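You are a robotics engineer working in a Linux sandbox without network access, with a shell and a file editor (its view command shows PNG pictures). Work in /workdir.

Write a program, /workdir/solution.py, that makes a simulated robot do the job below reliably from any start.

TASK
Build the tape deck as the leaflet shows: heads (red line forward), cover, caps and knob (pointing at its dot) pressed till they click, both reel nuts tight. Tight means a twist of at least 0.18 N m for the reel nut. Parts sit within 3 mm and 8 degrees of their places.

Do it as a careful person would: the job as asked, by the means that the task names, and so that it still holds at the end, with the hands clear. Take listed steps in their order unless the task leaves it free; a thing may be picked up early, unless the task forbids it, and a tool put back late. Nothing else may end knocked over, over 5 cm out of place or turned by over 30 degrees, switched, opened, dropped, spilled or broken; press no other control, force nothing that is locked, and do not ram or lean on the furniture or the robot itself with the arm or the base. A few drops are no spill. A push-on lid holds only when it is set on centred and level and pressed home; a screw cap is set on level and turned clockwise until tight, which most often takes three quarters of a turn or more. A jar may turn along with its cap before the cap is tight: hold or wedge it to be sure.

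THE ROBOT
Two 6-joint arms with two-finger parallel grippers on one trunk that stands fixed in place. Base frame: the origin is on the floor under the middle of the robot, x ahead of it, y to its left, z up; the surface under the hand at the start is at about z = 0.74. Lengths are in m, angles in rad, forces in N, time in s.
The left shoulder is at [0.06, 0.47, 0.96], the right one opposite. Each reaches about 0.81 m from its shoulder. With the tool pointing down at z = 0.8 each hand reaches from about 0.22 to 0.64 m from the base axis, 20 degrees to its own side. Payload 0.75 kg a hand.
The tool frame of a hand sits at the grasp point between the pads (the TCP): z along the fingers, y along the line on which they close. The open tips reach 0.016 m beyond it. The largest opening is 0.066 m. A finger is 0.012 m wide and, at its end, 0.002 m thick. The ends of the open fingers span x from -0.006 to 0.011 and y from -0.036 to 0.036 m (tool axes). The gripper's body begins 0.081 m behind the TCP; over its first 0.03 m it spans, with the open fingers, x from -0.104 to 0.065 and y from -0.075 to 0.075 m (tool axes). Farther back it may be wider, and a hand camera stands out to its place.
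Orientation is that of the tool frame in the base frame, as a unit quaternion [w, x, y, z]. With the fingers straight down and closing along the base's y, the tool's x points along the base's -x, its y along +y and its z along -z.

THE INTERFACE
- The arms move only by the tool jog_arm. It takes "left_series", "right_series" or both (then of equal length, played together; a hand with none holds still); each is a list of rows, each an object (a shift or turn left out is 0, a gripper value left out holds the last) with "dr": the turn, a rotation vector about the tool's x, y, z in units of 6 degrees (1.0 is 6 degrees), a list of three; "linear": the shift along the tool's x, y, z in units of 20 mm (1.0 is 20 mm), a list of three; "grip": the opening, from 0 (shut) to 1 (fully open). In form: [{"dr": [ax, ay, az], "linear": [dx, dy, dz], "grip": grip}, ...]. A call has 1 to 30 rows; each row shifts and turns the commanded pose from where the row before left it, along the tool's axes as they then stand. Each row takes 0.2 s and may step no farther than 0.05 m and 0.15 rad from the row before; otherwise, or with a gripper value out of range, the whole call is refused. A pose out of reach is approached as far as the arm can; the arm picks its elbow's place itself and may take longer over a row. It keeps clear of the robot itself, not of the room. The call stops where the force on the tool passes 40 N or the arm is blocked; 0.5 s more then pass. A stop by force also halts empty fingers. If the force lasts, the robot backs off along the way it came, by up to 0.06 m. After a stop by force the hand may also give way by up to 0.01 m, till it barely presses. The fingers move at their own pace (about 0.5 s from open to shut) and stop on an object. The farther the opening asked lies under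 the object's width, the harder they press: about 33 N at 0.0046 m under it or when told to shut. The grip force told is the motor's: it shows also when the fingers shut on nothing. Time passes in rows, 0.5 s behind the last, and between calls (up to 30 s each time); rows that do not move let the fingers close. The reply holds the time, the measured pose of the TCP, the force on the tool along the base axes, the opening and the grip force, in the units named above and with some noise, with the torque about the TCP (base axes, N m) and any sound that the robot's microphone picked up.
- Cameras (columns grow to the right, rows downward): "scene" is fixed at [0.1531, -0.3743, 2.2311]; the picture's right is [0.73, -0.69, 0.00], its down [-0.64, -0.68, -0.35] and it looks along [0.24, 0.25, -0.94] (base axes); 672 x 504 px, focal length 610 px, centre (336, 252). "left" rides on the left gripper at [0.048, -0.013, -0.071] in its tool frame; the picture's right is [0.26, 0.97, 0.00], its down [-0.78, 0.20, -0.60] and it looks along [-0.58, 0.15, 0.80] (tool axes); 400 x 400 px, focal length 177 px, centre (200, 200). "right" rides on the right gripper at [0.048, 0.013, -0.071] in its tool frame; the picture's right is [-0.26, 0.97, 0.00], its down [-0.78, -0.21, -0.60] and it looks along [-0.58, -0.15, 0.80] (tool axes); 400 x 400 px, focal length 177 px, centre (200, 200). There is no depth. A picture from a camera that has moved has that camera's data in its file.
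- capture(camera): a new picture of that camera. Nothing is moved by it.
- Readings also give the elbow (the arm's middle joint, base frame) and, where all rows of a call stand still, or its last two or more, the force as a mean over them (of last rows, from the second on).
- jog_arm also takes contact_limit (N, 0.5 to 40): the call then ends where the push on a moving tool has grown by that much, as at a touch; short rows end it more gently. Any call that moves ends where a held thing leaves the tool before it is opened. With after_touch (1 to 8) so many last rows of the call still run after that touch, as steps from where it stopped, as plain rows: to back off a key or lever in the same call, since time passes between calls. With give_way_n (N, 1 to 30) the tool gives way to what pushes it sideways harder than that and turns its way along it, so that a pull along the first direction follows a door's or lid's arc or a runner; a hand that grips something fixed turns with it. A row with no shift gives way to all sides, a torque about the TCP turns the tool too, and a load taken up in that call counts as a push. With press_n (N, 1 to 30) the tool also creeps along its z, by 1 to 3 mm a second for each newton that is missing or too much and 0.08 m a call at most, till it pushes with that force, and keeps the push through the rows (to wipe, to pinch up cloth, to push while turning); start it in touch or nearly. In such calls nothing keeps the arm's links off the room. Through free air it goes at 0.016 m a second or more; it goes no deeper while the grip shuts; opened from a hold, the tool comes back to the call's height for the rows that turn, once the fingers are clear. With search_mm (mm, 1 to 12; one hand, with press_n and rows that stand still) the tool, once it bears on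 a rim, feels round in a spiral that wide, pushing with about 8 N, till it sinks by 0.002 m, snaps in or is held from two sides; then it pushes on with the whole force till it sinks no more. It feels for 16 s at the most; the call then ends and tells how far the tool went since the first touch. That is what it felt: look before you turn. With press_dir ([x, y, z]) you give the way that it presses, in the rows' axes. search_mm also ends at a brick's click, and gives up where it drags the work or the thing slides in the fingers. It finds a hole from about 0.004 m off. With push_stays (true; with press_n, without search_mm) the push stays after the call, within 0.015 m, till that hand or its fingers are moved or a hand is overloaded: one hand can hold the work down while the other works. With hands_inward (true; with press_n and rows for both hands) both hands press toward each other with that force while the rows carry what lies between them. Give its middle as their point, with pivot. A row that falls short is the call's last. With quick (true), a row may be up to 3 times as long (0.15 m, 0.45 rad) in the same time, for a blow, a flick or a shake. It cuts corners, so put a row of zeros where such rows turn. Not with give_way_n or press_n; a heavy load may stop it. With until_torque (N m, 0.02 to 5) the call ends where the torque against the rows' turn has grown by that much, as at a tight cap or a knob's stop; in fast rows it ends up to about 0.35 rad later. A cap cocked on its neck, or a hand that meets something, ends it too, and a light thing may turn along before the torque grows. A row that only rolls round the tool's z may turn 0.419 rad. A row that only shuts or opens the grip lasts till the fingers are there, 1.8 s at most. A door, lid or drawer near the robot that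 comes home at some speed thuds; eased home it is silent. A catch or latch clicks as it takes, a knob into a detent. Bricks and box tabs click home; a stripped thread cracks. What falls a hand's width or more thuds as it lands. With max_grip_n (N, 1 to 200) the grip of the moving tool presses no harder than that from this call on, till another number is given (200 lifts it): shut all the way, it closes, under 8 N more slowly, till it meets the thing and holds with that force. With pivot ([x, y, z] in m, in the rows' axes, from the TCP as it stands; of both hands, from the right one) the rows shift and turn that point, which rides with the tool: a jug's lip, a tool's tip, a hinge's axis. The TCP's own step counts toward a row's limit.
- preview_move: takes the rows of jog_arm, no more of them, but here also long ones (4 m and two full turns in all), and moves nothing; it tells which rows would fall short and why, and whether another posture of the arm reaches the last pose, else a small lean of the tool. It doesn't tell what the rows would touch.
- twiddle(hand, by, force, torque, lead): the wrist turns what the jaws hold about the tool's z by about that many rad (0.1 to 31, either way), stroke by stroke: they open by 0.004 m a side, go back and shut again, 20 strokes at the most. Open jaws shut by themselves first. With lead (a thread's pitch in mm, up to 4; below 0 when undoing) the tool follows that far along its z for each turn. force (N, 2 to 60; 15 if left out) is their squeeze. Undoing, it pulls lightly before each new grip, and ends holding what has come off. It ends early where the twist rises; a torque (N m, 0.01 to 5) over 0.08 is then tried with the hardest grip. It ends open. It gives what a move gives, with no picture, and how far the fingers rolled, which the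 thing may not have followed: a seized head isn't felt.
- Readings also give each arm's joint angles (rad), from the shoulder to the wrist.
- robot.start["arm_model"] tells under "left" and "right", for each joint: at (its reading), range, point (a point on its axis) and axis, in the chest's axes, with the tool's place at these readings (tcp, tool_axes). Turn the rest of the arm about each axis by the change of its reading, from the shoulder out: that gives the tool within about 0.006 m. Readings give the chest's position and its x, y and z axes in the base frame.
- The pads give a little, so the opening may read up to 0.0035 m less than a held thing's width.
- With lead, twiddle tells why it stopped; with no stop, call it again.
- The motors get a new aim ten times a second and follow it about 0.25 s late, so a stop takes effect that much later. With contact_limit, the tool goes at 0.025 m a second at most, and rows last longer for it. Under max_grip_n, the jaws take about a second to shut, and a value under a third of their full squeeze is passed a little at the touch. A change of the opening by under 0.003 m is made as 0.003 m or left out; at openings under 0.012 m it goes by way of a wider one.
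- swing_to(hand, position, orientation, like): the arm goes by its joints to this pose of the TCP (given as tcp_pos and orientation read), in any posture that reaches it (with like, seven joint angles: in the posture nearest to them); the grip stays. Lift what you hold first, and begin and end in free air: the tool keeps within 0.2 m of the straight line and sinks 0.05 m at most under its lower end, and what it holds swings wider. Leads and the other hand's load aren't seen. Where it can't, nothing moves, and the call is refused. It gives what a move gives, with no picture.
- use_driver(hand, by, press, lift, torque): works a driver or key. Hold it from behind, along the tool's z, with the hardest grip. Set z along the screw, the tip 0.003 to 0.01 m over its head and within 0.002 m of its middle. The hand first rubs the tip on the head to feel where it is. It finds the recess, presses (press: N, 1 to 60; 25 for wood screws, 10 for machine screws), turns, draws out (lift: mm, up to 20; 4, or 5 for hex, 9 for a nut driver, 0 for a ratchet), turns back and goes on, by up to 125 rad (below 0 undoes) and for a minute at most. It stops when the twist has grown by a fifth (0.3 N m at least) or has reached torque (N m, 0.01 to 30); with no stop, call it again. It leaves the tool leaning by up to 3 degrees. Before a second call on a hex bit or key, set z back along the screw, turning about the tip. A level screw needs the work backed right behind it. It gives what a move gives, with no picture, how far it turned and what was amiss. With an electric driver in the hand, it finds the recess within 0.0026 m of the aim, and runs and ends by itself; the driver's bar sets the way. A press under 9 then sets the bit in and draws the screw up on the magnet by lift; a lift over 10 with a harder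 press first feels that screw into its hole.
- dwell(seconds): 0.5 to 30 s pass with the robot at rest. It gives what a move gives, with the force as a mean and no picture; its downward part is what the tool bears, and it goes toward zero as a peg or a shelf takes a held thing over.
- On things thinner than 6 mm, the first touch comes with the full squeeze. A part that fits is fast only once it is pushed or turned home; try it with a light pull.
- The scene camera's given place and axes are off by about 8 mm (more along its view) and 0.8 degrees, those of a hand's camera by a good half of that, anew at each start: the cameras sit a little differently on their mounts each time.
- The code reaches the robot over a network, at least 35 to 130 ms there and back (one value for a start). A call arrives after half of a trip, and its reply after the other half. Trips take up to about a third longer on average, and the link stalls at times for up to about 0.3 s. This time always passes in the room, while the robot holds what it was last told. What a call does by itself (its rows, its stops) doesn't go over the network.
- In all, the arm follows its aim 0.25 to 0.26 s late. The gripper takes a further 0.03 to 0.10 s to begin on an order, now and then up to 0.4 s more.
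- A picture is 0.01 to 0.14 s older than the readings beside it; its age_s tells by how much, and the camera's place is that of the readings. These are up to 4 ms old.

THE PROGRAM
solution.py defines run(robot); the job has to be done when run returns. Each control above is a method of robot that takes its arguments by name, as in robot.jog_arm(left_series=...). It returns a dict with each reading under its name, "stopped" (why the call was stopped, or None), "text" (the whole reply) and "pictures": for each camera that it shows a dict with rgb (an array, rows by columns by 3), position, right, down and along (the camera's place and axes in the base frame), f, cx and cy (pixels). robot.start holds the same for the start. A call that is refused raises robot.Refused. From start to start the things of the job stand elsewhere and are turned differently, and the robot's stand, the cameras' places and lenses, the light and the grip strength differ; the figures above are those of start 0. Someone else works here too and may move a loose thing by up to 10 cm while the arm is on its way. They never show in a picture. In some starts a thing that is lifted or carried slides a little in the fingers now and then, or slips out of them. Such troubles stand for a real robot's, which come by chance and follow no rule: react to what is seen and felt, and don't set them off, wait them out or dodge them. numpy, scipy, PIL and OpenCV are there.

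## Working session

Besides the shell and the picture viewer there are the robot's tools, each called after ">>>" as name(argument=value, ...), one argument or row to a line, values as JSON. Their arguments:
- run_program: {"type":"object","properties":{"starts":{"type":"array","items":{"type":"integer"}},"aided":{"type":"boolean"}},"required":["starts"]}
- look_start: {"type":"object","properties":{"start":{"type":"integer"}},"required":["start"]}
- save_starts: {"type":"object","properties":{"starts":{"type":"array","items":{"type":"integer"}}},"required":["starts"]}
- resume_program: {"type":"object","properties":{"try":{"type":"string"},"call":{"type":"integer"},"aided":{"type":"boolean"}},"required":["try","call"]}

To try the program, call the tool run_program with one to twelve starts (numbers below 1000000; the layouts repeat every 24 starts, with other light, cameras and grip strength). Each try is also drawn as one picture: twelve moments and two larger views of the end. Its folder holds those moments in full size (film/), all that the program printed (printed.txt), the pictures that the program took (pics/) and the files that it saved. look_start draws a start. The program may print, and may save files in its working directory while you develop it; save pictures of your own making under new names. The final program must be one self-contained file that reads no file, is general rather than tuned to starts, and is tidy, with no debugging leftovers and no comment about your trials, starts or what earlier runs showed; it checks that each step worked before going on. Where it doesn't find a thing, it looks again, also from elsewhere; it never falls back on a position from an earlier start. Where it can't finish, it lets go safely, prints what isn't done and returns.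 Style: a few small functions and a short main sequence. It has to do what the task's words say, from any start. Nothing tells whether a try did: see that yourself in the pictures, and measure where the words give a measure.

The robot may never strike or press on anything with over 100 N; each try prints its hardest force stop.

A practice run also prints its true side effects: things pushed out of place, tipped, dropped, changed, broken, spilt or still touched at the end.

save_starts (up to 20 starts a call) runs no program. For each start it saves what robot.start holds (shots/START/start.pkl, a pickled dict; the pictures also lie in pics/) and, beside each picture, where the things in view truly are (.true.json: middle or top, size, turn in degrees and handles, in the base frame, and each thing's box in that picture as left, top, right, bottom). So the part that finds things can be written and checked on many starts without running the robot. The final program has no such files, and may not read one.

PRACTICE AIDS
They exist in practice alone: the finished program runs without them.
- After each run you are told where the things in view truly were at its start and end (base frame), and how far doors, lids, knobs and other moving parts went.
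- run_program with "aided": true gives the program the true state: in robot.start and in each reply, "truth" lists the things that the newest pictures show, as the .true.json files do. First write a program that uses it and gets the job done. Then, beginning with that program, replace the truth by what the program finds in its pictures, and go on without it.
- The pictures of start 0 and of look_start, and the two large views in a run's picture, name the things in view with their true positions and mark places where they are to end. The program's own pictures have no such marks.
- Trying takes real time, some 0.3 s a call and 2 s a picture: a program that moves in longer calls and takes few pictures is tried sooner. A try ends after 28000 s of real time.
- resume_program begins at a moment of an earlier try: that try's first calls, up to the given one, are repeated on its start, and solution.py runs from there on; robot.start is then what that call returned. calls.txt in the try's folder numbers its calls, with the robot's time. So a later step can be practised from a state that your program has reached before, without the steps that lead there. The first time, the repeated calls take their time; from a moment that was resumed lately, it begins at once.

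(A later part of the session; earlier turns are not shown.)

View /tmp/m.png

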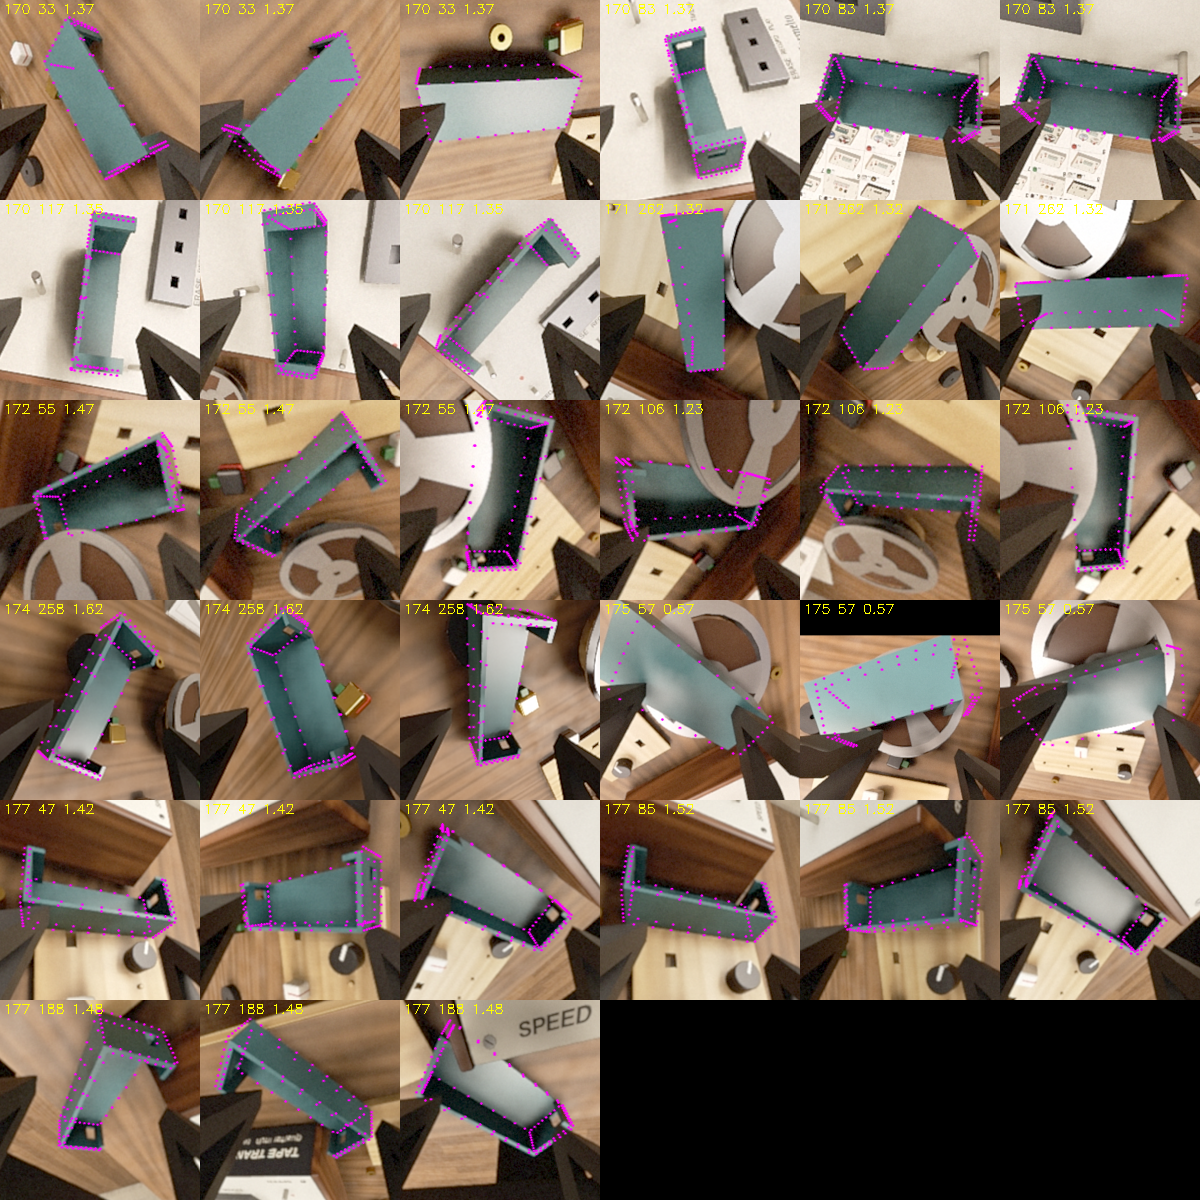

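```bash
cd /workdir && ls && ls dev && wc -l src/*.py && cat build.sh && cat dev/cfg.py
```

```text
__pycache__
build.sh
dev
pics
runs
shots
solution.py
src
src_v10
src_v11
src_v12
src_v13
src_v14
src_v15
src_v16
src_v17
src_v18
src_v6
src_v7
src_v8
src_v9
start0
ba0.py
ba1.pkl
ba1.py
ba2.py
ba3.pkl
ba3.py
ba4.pkl
ba4.py
ba5.py
cfg.py
colours.pkl
cramp.py
cramp2.py
decks.pkl
decks.py
drop.py
dry.py
edit.py
exp1.py
exp10.py
exp11.py
exp12.py
exp2.py
exp3.py
exp4.py
exp5.py
exp6.py
exp7.py
exp8.py
exp9.py
gap.py
geo.py
gripview.py
hooks.py
hub.py
j.sh
k2.py
kinfit.py
kit.py
o.py
off.py
p.py
selfcol.pkl
slips.py
st.sh
strip.py
sum.py
t_acc.py
t_c.py
t_cal.py
t_cal2.py
t_cov.py
t_cov2.py
t_cov3.py
t_drags.py
t_drags2.py
t_edge.py
t_fail.py
t_far.py
t_hook.py
t_hook2.py
t_hook3.py
t_hook4.py
t_ins.py
t_lean.py
t_lean2.py
t_loc.py
t_mem.py
t_plan.py
t_stock.py
t_stops.py
t_survey.py
tidy1.py
top.py
v.py
vis0.py
   128 src/a_base.py
    89 src/b_room.py
   228 src/c_arm.py
   173 src/d_calib.py
   142 src/e_kinds.py
   173 src/f_vision.py
   258 src/g_scene.py
   366 src/h_plan.py
    35 src/i_steps.py
   678 src/j_job.py
  2270 total
#!/bin/sh
# build.sh [dev files...] : solution.py from src/, with optional dev files appended
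cd /workdir; cat src/*.py "$@" > solution.py; python3 -m py_compile solution.py && wc -l solution.py
RESUME, INSPECT, ONLY, CACHE, LIMIT, GO_ON, FORCE = None, False, [3, 14, 15, 16, 17], True, 520, True, False
DROP = ('cover', 'full reel', 'empty reel')
```

```bash
cd /workdir && cat src/j_job.py && cat src/i_steps.py
```

```text
# ---------------------------------------------------------------- keeping track of the parts

SURVEY = [(.15, .1, .33), (-.19, .06, .28), (-.14, .28, .27), (-.12, .48, .27), (.02, .38, .27), (.16, .46, .27), (.14, .26, .27)]


def slanted(azimuth, slope=.8):
    return np.array([slope * np.cos(azimuth), slope * np.sin(azimuth), -1])


class Bench:
    """The two arms and all that is known about the things before them."""

    def __init__(self, robot):
        """The pose self.home is where the deck stood at first; self.slid tells whether the hands have moved it."""
        self.parts, self.mirages, self.dragged, self.heard = [], [], [], []
        self.home, self.slid = np.eye(4), False
        self.arms = Arm(robot, 'left', self.heard), Arm(robot, 'right', self.heard)

    def room(self, without=None, more=()):
        return room_of([p for p in self.parts if p is not without], more, TABLE_EDGE + self.home[0, 3])

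    def clock(self):
        return max(arm.reply['clock'] for arm in self.arms)

    def other(self, arm):
        return self.arms[arm is self.arms[0]]

    def use(self, arm, room):
        """Opens this arm's hand and gets the other arm out of its way."""
        self.other(arm).park(room)
        arm.grip(OPEN)

    def nearest_arm(self, spot):
        return min(self.arms, key=lambda arm: norm(arm.cal[:3] - spot))

    def look(self, views, room, arm=None):
        """Pictures for those of the views (target, distance, direction) that an arm can get."""
        pictures = []
        for target, distance, direction in views:
            looker = arm or self.nearest_arm(target)
            self.use(looker, room)
            try:
                looker.travel(looker.aim_camera(target, distance, room, direction), room)
                pictures.append(looker.snap())
            except Trouble as trouble:
                print(f'One view is left out: {trouble}.')
        if not pictures:
            raise Trouble('no view of that place')
        return pictures

    def survey(self):
        """Calibrates both arms at the deck and finds the things around it."""
        (left, right), room = self.arms, Room(DECK + UNSEEN)
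        of_deck, of_table = [], []
        for arm in (right, left):
            self.use(arm, room)
            of_deck += learn_arm(arm, room)
            if arm is right:
                left.guess_deck(right.shoulder - right.cal[:3])
            of_table += self.look([(np.array([x, -y * arm.side, TABLE]), far, -EZ) for x, y, far in SURVEY], room, arm)
        self.parts.append(find_leaflet(of_deck + of_table))
        of_deck.clear()
        take_stock(of_table, self.parts)
        for kind in missing(self.parts, LARGE):
            self.seek(kind)

    def follow_deck(self):
        """Moves the frame along with the deck; returns whether that had been shifted."""
        picture, = self.look([(np.zeros(3), .36, -EZ)], self.room())
        arm, before = picture.arm, picture.arm.cal
        for jump in (np.zeros(3), spot_deck(picture)):
            arm.cal = before - np.r_[jump, np.zeros(15)]
            doubt = np.diag(np.r_[.03, .03, 1e-6, 1e-6, 1e-6, .1, [1e-6] * 12] ** 2)
            fit, = calibrate(arm, [picture], (arm.cal, doubt), (20, 16, 12, 8, 5, 3, 3))
            change, arm.cal = twist(arm.cal[:6]) @ inv(twist(before[:6])), before
            say('deck', '%.2f' % fit, untwist(change) * 1e3)
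            if fit > .6:
                break
        if fit < .6 or abs(place(change, PLATE_CORNERS) - PLATE_CORNERS).max() < 1.8 * MM:
            return False
        for arm in self.arms:
            arm.cal = np.r_[untwist(change @ twist(arm.cal[:6])), arm.cal[6:]]
        for part in (p for p in self.parts if p.middle[2] < 0 or not over_deck(p.middle)):
            part.pose = change @ part.pose
        self.home = change @ self.home
        say('home', untwist(self.home) * 1e3)
        return True

    def close_views(self, spot, size, sides):
        """Views of a spot from so many sides, as seen from the nearest arm; None is from above."""
        arm = self.nearest_arm(spot)
        outward = np.arctan2(*(spot - arm.cal[:3])[1::-1])
        return [(spot, .14 + .3 * size, -EZ if side is None else slanted(outward + side * arm.side)) for side in sides]

    def inspect(self, suspect):
        """Looks at a part from close by, puts the records right, and returns what truly lies there, if anything."""
        sides = (.9, -.9, 2.6, None) if suspect.kind.endswith(('head', 'cover')) else (.9, -.9, None)
        room, self.parts = self.room(), [p for p in self.parts if p is not suspect]
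        pictures = self.look(self.close_views(suspect.middle, suspect.shape.scale, sides), room)
        part = identify(suspect.kind, pictures, suspect.middle, self.parts)
        say('inspected', suspect.kind, suspect.middle * 1e3, '->', part.kind, part.middle * 1e3, 'up', part.pose[2, :3], 'score %.2f' % part.score)
        note(inspected=part.kind, pose=part.pose, score=part.score, views=[p.n for p in pictures])
        faint = part.kind == 'spacer' or norm(part.middle - suspect.middle) < 3 * MM
        known = any(p.fitted and p.kind == part.kind and p.overlaps(part) for p in self.parts)
        if part.score < SURE * (.75 if faint else 1) or known or not possible(part.middle, self.parts):
            return None
        part.checked = True
        self.keep(part)
        return part

    def keep(self, part):
        for new in [part, part.stand()] if part.on_stand() else [part]:
            self.parts = [p for p in self.parts if p.fitted or not p.overlaps(new)] + [new]

    def forget(self, part):
        self.parts = [p for p in self.parts if p is not part]
        self.mirages.append(part)

    def search_views(self, near):
        """Ever wider sets of views for seeking a part."""
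        if near is not None:
            yield [(near, .24, direction) for direction in (slanted(1.2, .5), slanted(-1.2, .5), -EZ)]
        yield [(np.r_[reel.middle[:2], TABLE] - .045 * slanted(a, 1) * [1, 1, 0], .2, slanted(a, 1.2))
               for reel in self.parts if reel.on_stand() for a in (-1.8, -.6, .6, 1.8)] or [(np.zeros(3), .25, -EZ)]
        for azimuth in (.8, -.8, 2.4):
            yield [(np.array([x, side * y, TABLE]), .85 * far, slanted(side * azimuth, .5))
                   for side in (1, -1) for x, y, far in SURVEY + [(0, .05, .3), (.05, .6, .3)]]

    def seek(self, kind, near=None):
        """Looks again from other places and sides till no part of that kind is missing."""
        mirages = list(self.mirages)
        for effort, views in enumerate(self.search_views(near)):
            if not missing(self.parts, [kind]):
                return
            known = [p for p in self.parts if effort < 3 or p.checked or p.kind not in SMALL]
            suspects = Overview(self.look(views, self.room()), known, True).sightings(kind, all_ways(kind))
            say('seek', kind, len(views), *['%s %.2f' % (np.int32(s.middle * 1e3), s.score) for s in suspects[:6]])
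            for suspect in [s for s in suspects if not any(s.overlaps(m) for m in mirages)][:4]:
                mirages.append(suspect)
                with suppress(Trouble):
                    if missing(self.parts, [kind]):
                        self.inspect(suspect)

    def find(self, kind, near):
        """A loose part of that kind, the one nearest to a point, as it lies now."""
        for _ in range(4):
            loose = [p for p in self.parts if p.kind == kind and not p.fitted]
            suspect = min(loose, key=lambda p: norm(p.middle - near), default=None)
            part = suspect and self.inspect(suspect)
            if part and part.kind == kind:
                return part
            self.seek(kind, suspect and suspect.middle)
        raise Failure(f'no {kind} is to be found within reach')

    def examine(self, part, step):
        """Whether the part is at a step's place; if so, its record tells how it sits there."""
        shape, spot = part.shape, step.goal[:3, 3]
        if norm(part.middle[:2] - spot[:2]) > .02:
            return False
        starts = shift(z=np.linspace(-8 * MM * (step.kind == 'reel nut'), step.slide, 12)) @ step.goal
        if step.kind in REELS:
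            starts = np.concatenate(starts[:, None] @ YAWS[:12])
        yaw = .15 if len(alike(step.kind, step.goal)) < len(YAWS) else 0
        for _ in range(2):
            pictures = self.look(self.close_views(spot, shape.scale, (.9, -.9)), self.room())
            pose, score = search(shape, pictures, starts, [MM, MM, 2 * MM, 0, 0, yaw])
            pose, aside = orient(step.kind, pose, pictures), norm(pose[:2, 3] - spot[:2])
            say('examined', step.kind, untwist(inv(step.goal) @ pose) * np.repeat([1e3, 1 / DEG], 3), 'score %.2f' % score)
            note(examined=step.kind, pose=pose, score=score, views=[p.n for p in pictures])
            if (score > LIKELY and aside < 2 * MM) or not self.follow_deck():
                break
        there = score > LIKELY / 2 and aside < 4 * MM
        if there:
            part.pose = pose
        return there


# ---------------------------------------------------------------- handling one part

def approach(move, hull):
    """Brings the open fingers from hovering to either side of the part, unless they come down on something."""
    arm = move.arm
    arm.grip(move.opening)
    tip = place(move.tool(), [TIP_MIDDLE, 0, TIP])
    clear = move.tool(move.way * (((place(move.pose, hull) - tip) @ move.way).max() + 3 * MM))
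    arm.line(clear)
    arm.settle(clear)
    for _ in range(3):
        if (arm.tool() - move.tool())[:3, 3] @ move.way > 1.5 * MM and arm.force @ move.way < 10:
            arm.line(move.tool(), step=.005)
    say('at grasp, miss in tool', untwist(inv(move.tool()) @ arm.tool()) * 1e3)


def withdraw(move):
    move.arm.grip(move.opening)
    move.arm.line(frame(p=HOVER * move.way) @ move.arm.tool())


def gauge(part, move, trust=False):
    """Corrects the grasp by a picture of the part in the fingers; returns whether the part sat otherwise."""
    def cost(poses):
        return surprise(poses, expected, spread[:3] / 2, .08)
    picture, expected, spread = move.arm.snap().from_hand(), inv(move.grasp), np.array([3 * MM, .3 * MM, 3 * MM, 0, .15, 0])
    swung = frame(turn(EY, np.arange(20, 341, 20) * DEG)[:, :3, :3] @ expected[:3, :3], expected[:3, 3])
    seen, score = max((search(part.shape, [picture], starts, spread, 1000, cost=cost) for starts in (expected[None], swung)),
                      key=lambda found: found[1] - cost(found[0][None])[0])
    seen = orient(part.kind, seen, [picture]) if part.kind == 'knob' else seen
    slid = norm(seen[:3, 3] - expected[:3, 3]) > 3.5 * MM or angle_between(seen[:3, :3].T, expected[:3, :3].T).max() > 7 * DEG
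    say('gauge %.2f' % score, 'was %.2f' % agreement(part.shape, expected[None], picture, 2)[0], 'shift', (seen - expected)[:3, 3] * 1e3, 'turn', untwist(seen @ inv(expected))[3:] / DEG, 'SLID' * int(slid), 'w %.1f' % (move.arm.width * 1e3))
    note(gauge=part.kind, inside=expected, seen=seen, score=score)
    if slid or trust:
        move.grasp = inv(seen)
    elif part.kind == 'knob':
        move.grasp = inv(frame(seen[:3, :3], expected[:3, 3]))
    move.arm.load = place(inv(move.grasp), part.shape.hull)
    return slid


def pick(bench, part, move):
    """Grasps and lifts the part; the move's grasp then tells how it is held."""
    arm, room = move.arm, bench.room()
    bench.use(arm, room)
    arm.travel(arm.nearest(move.tool(HOVER * move.way), move.q), room)
    spin = 0 if len(alike(part.kind, part.pose)) == len(YAWS) and abs(part.pose[2, 2]) > .99 else .03
    pose, score = search(part.shape, [arm.snap()], move.pose[None], [2 * MM, 2 * MM, 0, 0, 0, spin])
    say('hover', part.kind, 'score %.2f' % score, 'moved', (pose - move.pose)[:3, 3] * 1e3)
    if score < min(LIKELY, .6 * part.score):
        raise Trouble('it is no longer where it was')
    part.pose = move.pose = pose
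    approach(move, part.shape.hull)
    if part.kind == 'full reel' and not move.at_rim:
        arm.press(4, 4)
    arm.grip(0)
    say('gripped', '%.1f of %.1f' % (arm.width * 1e3, move.width * 1e3), 'miss in tool', untwist(inv(move.tool()) @ arm.tool()) * 1e3)
    inside, width = inv(move.grasp), move.width
    inside[[0, 2], 3] = place(inv(arm.tool()), part.middle)[[0, 2]]
    if move.at_rim:
        holds = rim_holds()
        inside, width = inv(holds.frames[np.argmax(holds.frames[:, 2, 1] * move.grasp[2, 1])]), holds.widths[0]
    if not width - 5.5 * MM < arm.width < move.width + 4 * MM:
        withdraw(move)
        raise Trouble('the fingers did not close on it properly')
    move.grasp, move.width = inv(inside), width
    arm.opening, arm.load = width, place(inside, part.shape.hull)


def offset_of(move):
    """How far the held part is from the move's place."""
    return (move.arm.tool() @ inv(move.grasp) - move.pose)[:3, 3]


def line_up(part, move, height, aside=np.zeros(3)):
    """Holds the part steady at that height over the move's place."""
    goal = move.tool(height * EZ + aside)
    move.arm.line(goal)
    ok = move.arm.settle(goal, point=place(inv(move.tool()), move.pose[:3, 3] - EZ * part.shape.size[2] / 2))
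    say('lined up', ok, (move.arm.tool() @ inv(move.grasp) - move.pose)[:3, 3] * 1e3)


def set_down(part, move):
    line_up(part, move, 4 * MM)
    move.arm.line(move.tool(-1.5 * MM * EZ), step=.005)
    say('set down', (move.arm.tool() @ inv(move.grasp) - move.pose)[:3, 3] * 1e3)
    part.pose = move.pose
    withdraw(move)


def leave(part, move, step):
    part.pose = step.goal
    withdraw(move)


def insert(part, move, step):
    """Feels the part into its place, pushes it home and lets go.

    One that has slid off to the side is set on anew, but for the long cover, which would swing round in the fingers.
    """
    arm, release = move.arm, move.pose[2, 3] - step.goal[2, 3]
    move.pose[2, 3] = step.goal[2, 3]
    for reach, sunk in ((4, 3), (4, 2), (7, 2), (10, 2)):
        line_up(part, move, step.slide + 5 * MM)
        arm.press(10 if step.clicks else 4, search_mm=reach)
        say('searched', arm.clicked, (arm.tool() @ inv(move.grasp) - move.pose)[:3, 3] * 1e3, arm.reply['stopped'] and 'sank')
        centred = norm(offset_of(move)[:2]) < (reach + 1.5) * MM
        if centred and not arm.clicked and offset_of(move)[2] < step.slide - sunk * MM:
            if step.clicks:
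                arm.bear_down(28)
            elif offset_of(move)[2] > release + 2 * MM:
                arm.press(4, 12)
            say('pressed', arm.clicked, (arm.tool() @ inv(move.grasp) - move.pose)[:3, 3] * 1e3, arm.reply[arm.name + '_force'])
        if arm.clicked or part.kind == 'cover' or (centred and offset_of(move)[2] < max(step.slide - 4 * MM, 4.5 * MM)):
            return leave(part, move, step)
        arm.rise(max(.02, step.slide + .012 - offset_of(move)[2]))
        gauge(part, move, trust=True)
    raise Trouble('it does not go in')
< truncated lines 298-390 >
def poise(bench, move):
    """Brings the shut fingertips to just short of where the move has them."""
    arm, room, clear = move.arm, bench.room(), move.tool(3 * MM * move.way)
    bench.use(arm, room)
    arm.travel(arm.nearest(move.tool(HOVER * move.way), move.q), room)
    arm.grip(0)
    arm.line(clear)
    arm.settle(clear, 1.5 * MM)


def draw_along(arm, offset):
    """Presses the fingertips on what is under them and draws it along, bit by bit; returns how far they went."""
    arm.press(3, 5)
    start, way = arm.tool(), unit(offset)
    gone = np.zeros(3)
    for _ in range(12):
        ahead = frame(p=way * min(gone @ way + .028, norm(offset) + .012)) @ start
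        arm.line(ahead, step=.004, press_n=5, press_dir=(-start[2, :3]).tolist())
        gone = place(arm.tool(), TIP * EZ) - place(start, TIP * EZ)
        say('dragged', gone * 1e3, arm.reply[arm.name + '_force'], arm.reply[arm.name + '_ft_torque'])
        if gone @ way > norm(offset) - 5 * MM or gone[2] < -5 * MM:
            break
    arm.ease_off()
    return gone


def drag(bench, part, plan):
    """Brings a part that cannot be grasped into the open, with the shut fingertips behind it or on its top."""
    in_vain = sum(norm(spot - part.middle) < .015 for spot in bench.dragged)
    move, offset = best_drag(plan, bench.room(), 3 * in_vain)
    bench.dragged.append(part.middle.copy())
    say('drag', move.arm.name, 'tool z', move.tool()[:3, 2], 'x', move.tool()[:3, 0], 'at', (move.pose[:3, 3] - part.middle) * 1e3, 'by', offset * 1e3, 'cost %.1f' % move.cost)
    poise(bench, move)
    if move.pose[2, 3] > part.middle[2]:
        offset = draw_along(move.arm, offset)
    else:
        move.arm.line(move.tool())
        move.arm.line(move.tool(offset + unit(offset) * run_up(part, move, unit(offset))), step=.004)
        say('shoved', (move.arm.tool() - move.tool())[:3, 3] * 1e3, move.arm.force)
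    move.arm.line(frame(p=HOVER * move.way) @ move.arm.tool())
    part.pose = shift(*offset[:2]) @ part.pose
    bench.follow_deck()


def haul(moves, distance):
    """Both hands draw what they hold that far along x, no harder than it takes, and bear some of its weight."""
    way, gone, risen = np.sign(distance) * EX, [0., 0.], 0.
    slope = unit(way + .55 * EZ)
    forces = np.array([16 * slope] * 2)
    while gone[-1] < abs(distance) - 3 * MM and risen < .012 and (len(gone) < 20 or gone[-1] > gone[-12] + MM):
        for move, force in zip(moves, forces):
            felt, stretch = move.arm.pull(move.tool(gone[-1] * way), force)
            more = min(3 - (gone[-1] - gone[-2]) / MM, 32 - norm(felt), 400 * (.077 - stretch))
            force += .5 * (felt + norm(felt) * slope) + more * slope
            say('hauled', move.arm.name, '%.0f N %.0f mm' % (norm(force), stretch * 1e3), (move.arm.tool() - move.tool())[:3, 3] * 1e3, felt, move.arm.lag * 1e3)
        shifts = np.array([(move.arm.tool() - move.tool())[:3, 3] for move in moves])
        gone, risen = gone + [shifts.mean(0) @ way], shifts[:, 2].max()
    for move in moves:
        move.arm.pull(move.arm.tool(), np.zeros(3))


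def slide_deck(bench, distance):
    """Slides the heavy deck that far back or forward, with one hand at each spindle; returns whether it has moved."""
    room, bench.slid = bench.room(more=[block((-140, 140), (-6, 6), 400)]), True
    moves = [pulling_move(arm, spindle, room) for arm, spindle in zip(bench.arms, SPINDLES)]
    for arm in bench.arms:
        bench.use(arm, bench.room())
    for move in moves:
        say('pull with', move.arm.name, 'tool z', move.tool()[:3, 2], 'y', move.tool()[:3, 1], 'cost %.1f' % move.cost)
        move.arm.travel(move.arm.nearest(move.tool(HOVER * EZ), move.q), room)
        approach(move, SHAPES['spindle'].hull)
        move.arm.grip(0)
        if move.arm.width < 4 * MM:
            raise Trouble('the fingers have missed a spindle')
    try:
        haul(moves, distance)
    except Trouble:
        for arm in bench.arms:
            arm.lag = SAG
    for move in moves:
        withdraw(move)
    return bench.follow_deck()


def uncover(bench, part, reel, step):
    """Puts aside the reel that a part lies under; if it was fitted, the part is put aside too and the reel fitted again."""
    fitted, reel.fitted, refit = reel.fitted, False, next(s for s in STEPS if s.kind == reel.kind)
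    try:
        for thing, its_step in ((reel, refit), (part, step))[:1 + fitted]:
            carry(bench, bench.find(thing.kind, thing.middle), its_step, 0, finish=False)
    except Trouble as trouble:
        recover(bench, part.kind, trouble)
    if fitted:
        do_step(bench, refit)


def make_room(bench, part, plan, step):
    """Frees a part that cannot be grasped: the deck close before it is moved, or it is drawn out, or a reel over it is taken away."""
    over = [p for p in bench.parts if p.kind in REELS and p.middle[2] > part.top()
            and norm((p.middle - part.middle)[:2]) < (.069 if p.fitted else .095)]
    in_line = [p for p in bench.parts if abs(p.middle[1]) < PLATE[1] + .03 and p.middle[2] < 0]
    leeway = -PLATE[0] - bench.room().edge - .01 - max([.01] + [p.shape.size[0] for p in in_line if p.middle[0] < 0])
    behind, spindles_free = part in in_line and part.middle[0] > PLATE[0], step.goal[0, 3] < 0
    with suppress(Unreachable):
        if behind and spindles_free and leeway > .01 and slide_deck(bench, -min(leeway, .03)):
            return
    try:
        drag(bench, part, plan)
    except Unreachable:
        if not over:
            raise
        uncover(bench, part, over[0], step)


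def first_plan(bench, part, step, whim, finish):
    """A plan and its first move. A reel that stands free may be taken by its rim, which suits the full one best."""
    free_rim = finish and part.kind in REELS and (part.on_stand() or part.pose[2, 2] < .97)
    for by_rim in [part.kind == 'full reel', part.kind != 'full reel'] if free_rim else [False]:
        plan = Plan(bench.arms, part, step, bench.room(part), whim, by_rim)
        move = plan.first_move()
        if np.isfinite(move.cost):
            break
    return plan, move


def carry(bench, part, step, whim, finish=True):
    """Takes the part one grasp further towards its goal, or only puts it aside."""
    plan, move = first_plan(bench, part, step, whim, finish)
    if np.isinf(move.cost) and part.kind.endswith('head'):
        move, finish = plan.edge_move(), False
        say('by its edges')
    arm = move.arm
    bench.heard.clear()
    if np.isinf(move.cost):
        return make_room(bench, part, plan, step)
    say('move', arm.name, 'tool z', move.tool()[:3, 2], 'x', move.tool()[:3, 0], 'way', move.way, 'cost %.1f' % move.cost)
    pick(bench, part, move)
    try:
        arm.line(frame(p=HOVER * (EZ if move.at_rim else move.way)) @ arm.tool())
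        if not move.at_rim:
            gauge(part, move)
        deliver(bench, part, plan, move, step, finish)
    except Trouble:
        if arm.load is not None and not move.at_rim:
            with suppress(Trouble):
                arm.rise(.02)
                deliver(bench, part, plan, move, step, finish=False)
        spot = place(arm.tool() @ inv(move.grasp), [0, 0, 0])
        part.pose = shift(*spot[:2], floors(part.kind, spot, [])[-1]) @ rests(part.kind)[0]
        raise


def push_home(bench, part, step, whim):
    """Presses with the shut fingers on the part's top, beside the post if one stands out of it."""
    moves = touch_moves(bench.arms, part, bench.room(part), whim, [0 * EZ] if step.clicks else circle(.38 * part.shape.size[0], 8))
    move = min(moves, key=lambda move: move.cost + whim * RANDOM.random())
    poise(bench, move)
    move.arm.press(3, 5)
    move.arm.bear_down(30 if step.clicks else 8)
    say('pushed home', move.arm.clicked, (move.arm.tool() - move.tool())[:3, 3] * 1e3, move.arm.reply[move.arm.name + '_force'])
    move.arm.rise(HOVER)


def take_hold(bench, part, move):
    """Brings the open fingers to either side of a part that is to be turned."""
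    bench.use(move.arm, bench.room())
    move.arm.travel(move.arm.nearest(move.tool(HOVER * EZ), move.q), bench.room())
    approach(move, part.shape.hull)


def point_knob(bench, knob, step):
    """Turns the seated knob towards its dot."""
    angle = np.clip(untwist(step.goal @ inv(knob.pose))[5], -.5, .5)
    poses = knob.pose @ turn(EZ, np.linspace(0, angle, 8))
    move = turning_move(bench.arms, poses, bench.room(knob))
    take_hold(bench, knob, move)
    move.arm.grip(0)
    move.arm.follow([move.arm.nearest(pose @ move.grasp) for pose in poses[1:]])
    say('pointed', angle / DEG)
    withdraw(move)


def tighten(bench, nut):
    """Turns the nut clockwise, stroke by stroke; returns whether it has resisted twice running."""
    move, sweep = screw_stroke(bench.arms, shift(*nut.middle[:2], np.clip(nut.middle[2], NUT_TIGHT + 2 * MM, NUT_TIGHT + 6 * MM)), bench.room(nut))
    arm, resisted = move.arm, 0
    move.opening += 6 * MM
    say('stroke', arm.name, 'sweep %.0f' % (sweep / DEG), 'tool z', move.tool()[:3, 2], 'cost %.1f' % move.cost)
    take_hold(bench, nut, move)
    path = [move.q]
    for angle in np.arange(4 * DEG, sweep, 4 * DEG):
        path.append(arm.nearest(move.pose @ turn(EZ, -angle) @ move.grasp, path[-1]))
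    for _ in range(int(45 / sweep)):
        arm.grip(0)
        if arm.width < nut.shape.size[0] - 6 * MM:
            break
        start = arm.tool()
        stopped = arm.follow(path[1:], until_torque=.3)['stopped']
        say('turned', untwist(arm.tool() @ inv(start))[3:] / DEG, 'tip', place(arm.tool(), [TIP_MIDDLE, 0, TIP]) * 1e3, 'w %.1f' % (arm.width * 1e3), arm.reply[arm.name + '_force'], arm.reply[arm.name + '_ft_torque'], stopped)
        arm.grip(move.opening)
        resisted = resisted + 1 if stopped else 0
        if resisted == 2:
            break
        arm.follow(path[np.argmin(abs(np.array(path) - arm.q).sum(1)):0:-2] + path[:1])
        if norm(arm.tool()[:3, 3] - move.tool()[:3, 3]) > 2.5 * MM:
            arm.line(move.tool())
    withdraw(move)
    return resisted == 2


# ---------------------------------------------------------------- the job

PATIENCE = 1500     # seconds that one part may take


def recover(bench, thing, trouble):
    print(f'Trouble with the {thing}: {trouble}.')
    say('TROUBLE', trouble)
    for arm in bench.arms:
        let_go(arm, bench.room())
    with suppress(Trouble):
        bench.follow_deck()


def put_back(bench):
    """Slides the deck back if it has been drawn forward."""
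    for _ in range(5):
        try:
            if bench.slid and bench.home[0, 3] > .018:
                slide_deck(bench, min(bench.home[0, 3] - .008, .04))
        except Trouble as trouble:
            recover(bench, 'deck', trouble)
    bench.slid = False


def do_step(bench, step):
    """Brings a part to the step's place, in as many grasps as it takes, and makes it sit right down, click or hold tight."""
    part, setbacks, pushes, tight = None, [], 0, step.kind != 'reel nut'
    deadline = bench.clock() + PATIENCE
    for _ in range(30):
        if bench.clock() > deadline:
            break
        try:
            if not (part and bench.examine(part, step)):
                part, pushes = bench.find(step.kind, part.middle if part else step.goal[:3, 3]), 0
                carry(bench, part, step, len(setbacks))
            elif (bench.arms[0].clicked if step.clicks else tight) and part.middle[2] < step.home + (2 + .5 * pushes) * MM:
                if step.kind != 'knob' or step.askew(part.pose) < 4 * DEG:
                    part.fitted = part.checked = True
                    return put_back(bench)
                point_knob(bench, part, step)
            elif pushes < step.pushes(part.pose):
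                pushes += 1
                if step.kind == 'reel nut':
                    tight = tighten(bench, part)
                else:
                    push_home(bench, part, step, pushes - 1)
            elif step.kind == 'reel nut' or bench.arms[0].clicked:
                break
            else:
                pushes = 0
                carry(bench, part, step, len(setbacks) + 1)
        except Trouble as trouble:
            recover(bench, step.kind, trouble)
            setbacks.append(type(trouble))
            if setbacks[-3:] == [Unreachable] * 3 and not pushes:
                bench.forget(part)
                part = None
    raise Failure(f'the {step.kind} does not go home')


def run(robot):
    bench, steps = Bench(robot), list(STEPS)
    try:
        bench.survey()
        while steps:
            do_step(bench, steps[0])
            print(f'The {steps.pop(0).kind} is fitted.')
    except Exception as trouble:
        print(f'Stopped: {trouble}. Not fitted: {", ".join(step.kind for step in steps)}.')
    for arm in bench.arms:
        with suppress(Trouble, robot.Refused):
            let_go(arm, bench.room())
    with suppress(robot.Refused):
        put_back(bench)
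    for arm in bench.arms:
        with suppress(Trouble, robot.Refused):
            arm.park(bench.room())


# ---------------------------------------------------------------- the leaflet's steps

POSTS = GUIDE_POSTS + [PINCH_POST]
COVER_SEAT, NUT_TIGHT = (-67.3, 12.6), 37 * MM


class Step:
    """A kind of part, the place of its middle, how far it slides into that place (all mm), and whether it clicks."""

    def __init__(self, kind, spot, height, slide, clicks=False):
        self.kind, self.goal, self.slide, self.clicks = kind, frame(p=np.r_[spot, height] * MM), slide * MM, clicks
        self.poses = self.goal @ YAWS if kind in REELS else alike(kind, self.goal)
        self.home = NUT_TIGHT if kind == 'reel nut' else height * MM
        self.releases = np.array([-2.5, 0, 2.5] if clicks else [0, 1.5, 3] if slide < 20 else [0, 2.5, 5, 7.5]) * MM

    def askew(self, pose):
        """By what angle a part at this place is turned from how it belongs."""
        return angle_between(self.poses[:, :3, 0], pose[:3, 0]).min()

    def pushes(self, pose):
        """How often it is worth pushing on a part at this place before it is taken up again."""
        stuck = self.kind == 'cover' and pose[2, 3] > self.home + 4 * MM
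        return 0 if self.askew(pose) > 6 * DEG else 1 if stuck else 4


STEPS = ([Step(kind, socket, 20, 8, True) for kind, socket in zip(('erase head', 'record head', 'play head'), SOCKETS)]
         + [Step('cover', COVER_SEAT, 17.5, 10, True), Step('knob', KNOB_SHAFT, 10, 10.5, True)]
         + [Step('spacer', post, 5, 33) for post in POSTS]
         + [Step(kind, post, 17, 23) for kind, post in zip(('guide roller', 'guide roller', 'pinch roller'), POSTS)]
         + [Step('cap', post, 30.5, 9, True) for post in POSTS]
         + [Step('reel table', spindle, 8, 37) for spindle in SPINDLES]
         + [Step(kind, spindle, 22, 21) for kind, spindle in zip(REELS, SPINDLES)]
         + [Step('reel nut', spindle, 44, 2.5) for spindle in SPINDLES])
```

```bash
cd /workdir && sed -n 292,395p src/j_job.py
```

```text
            say('pressed', arm.clicked, (arm.tool() @ inv(move.grasp) - move.pose)[:3, 3] * 1e3, arm.reply[arm.name + '_force'])
        if arm.clicked or part.kind == 'cover' or (centred and offset_of(move)[2] < max(step.slide - 4 * MM, 4.5 * MM)):
            return leave(part, move, step)
        arm.rise(max(.02, step.slide + .012 - offset_of(move)[2]))
        gauge(part, move, trust=True)
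    raise Trouble('it does not go in')


PECKS = np.r_[[[0, 0, 0]], circle(1.5, 5), circle(3, 8)] * MM


def thread_on(nut, move, step):
    """Sets the nut on the spindle's end, first well off centre, then round the middle till it sinks lower or is held fast."""
    arm, move.pose[2, 3], heights = move.arm, step.goal[2, 3], []
    for aside in np.r_[[7 * MM * unit(move.tool()[:3, 1] * [1, 1, 0])], PECKS]:
        line_up(nut, move, 7 * MM, aside)
        arm.press(5, 6)
        heights.append(offset_of(move)[2])
        say('pecked', aside * 1e3, (arm.tool() @ inv(move.grasp) - move.pose)[:3, 3] * 1e3, arm.reply[arm.name + '_force'])
        if heights[-1] < max(heights) - 1.25 * MM:
            return leave(nut, move, step)
        arm.rise(12 * MM, contact_limit=10)
        say('pulled', '%.1f' % ((offset_of(move)[2] - heights[-1]) * 1e3), arm.reply[arm.name + '_force'], arm.reply['stopped'] and 'stopped')
        if offset_of(move)[2] < heights[-1] + 2.5 * MM:
            return leave(nut, move, step)
    raise Trouble('it does not take the thread')


def watch(bench, reel, move):
    """Where the other arm sees the lower mouth of the held reel's bore."""
    holder, watcher = move.arm, bench.other(move.arm)
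    expected, room = holder.tool() @ inv(move.grasp), bench.room(reel, holder.outlines())
    outward, pictures = np.arctan2(*(expected[:3, 3] - watcher.cal[:3])[1::-1]), []
    watcher.grip(OPEN)
    for side in (1, -1):
        watcher.travel(watcher.aim_camera(expected[:3, 3], .2, room, slanted(outward + side, .5)), room)
        pictures.append(watcher.snap())
    pose, score = search(reel.shape, pictures, expected @ YAWS[:12], [4 * MM, 4 * MM, 4 * MM, .1, .1, .1], 3000, 14)
    say('watched %.2f' % score, 'off expected', (pose - expected)[:3, 3] * 1e3, 'off goal', (pose - move.pose)[:3, 3] * 1e3, 'up', pose[:3, 2])
    note(watched=reel.kind, pose=pose, score=score, views=[p.n for p in pictures])
    if score < LIKELY:
        raise Trouble('it is not to be seen in the fingers')
    return place(pose, -6 * MM * EZ)


def slip_on(bench, reel, move, step):
    """Lowers the reel on to its spindle while the other arm watches, for it gives way too easily to be felt in."""
    arm, release = move.arm, move.pose[2, 3] - step.goal[2, 3]
    move.pose[2, 3], move.opening = step.goal[2, 3], move.width + 2 * SPACE[1]
    for attempt in range(6):
        line_up(reel, move, step.slide + 9 * MM)
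        inside = inv(move.grasp)
        inside[:3, 3] = place(inv(arm.tool()), watch(bench, reel, move)) + 6 * MM * inside[:3, 2]
        move.grasp = inv(inside)
        line_up(reel, move, step.slide + 3 * MM)
        arm.line(move.tool((step.slide - 3 * MM) * EZ), step=2 * MM)
        swirl = np.r_[circle(1 + .5 * attempt, 8), circle(2 + .5 * attempt, 8), [[0, 0, 0], [0, 0, -4]]] * MM
        arm.follow([arm.nearest(move.tool(offset + (step.slide - 3 * MM) * EZ)) for offset in swirl])
        mouth = watch(bench, reel, move) + 6 * MM * EZ - step.goal[:3, 3]
        if norm(mouth[:2]) < 2.5 * MM and mouth[2] < step.slide - 2.5 * MM:
            bench.other(arm).park(bench.room(reel, arm.outlines()))
            arm.line(move.tool(release * EZ), step=3 * MM)
            reel.pose = step.goal
            return withdraw(move)
    raise Trouble('it does not go on')


def deliver(bench, part, plan, move, step, finish=True):
    """Carries the held part to its goal or to a stop on the way."""
    arm = move.arm
    for _ in range(3):
        move, final = plan.next_move(move, finish)
        say('next', final, move.pose[:3, 3] * 1e3, 'up', move.pose[2, :3], 'tool z', move.tool()[:3, 2], 'cost %.1f' % move.cost)
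        arm.travel(arm.nearest(move.tool(HOVER * EZ), move.q), plan.room)
        if move.at_rim or not gauge(part, move):
            break
    if move.at_rim:
        slip_on(bench, part, move, step)
    elif not final:
        set_down(part, move)
    elif part.kind == 'reel nut':
        thread_on(part, move, step)
    else:
        insert(part, move, step)


def let_go(arm, room):
    """Lowers what the hand still holds till it is borne and leaves it there; backs a low hand out of harm's way."""
    with suppress(Trouble):
        if arm.load is not None:
            arm.rise(-max(room.clearance(arm.tool(), arm.opening, arm.load), 0), contact_limit=10)
    with suppress(Trouble):
        arm.grip(max(arm.opening, arm.width + 2 * SPACE[1]))
    for retreat in (arm.tool() @ shift(z=-HOVER), shift(z=HOVER) @ arm.tool()):
        with suppress(Trouble):
            if room.clearance(arm.tool(), arm.opening) < .015:
                arm.line(retreat)


def poise(bench, move):
    """Brings the shut fingertips to just short of where the move has them."""
    arm, room, clear = move.arm, bench.room(), move.tool(3 * MM * move.way)
    bench.use(arm, room)
    arm.travel(arm.nearest(move.tool(HOVER * move.way), move.q), room)
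```

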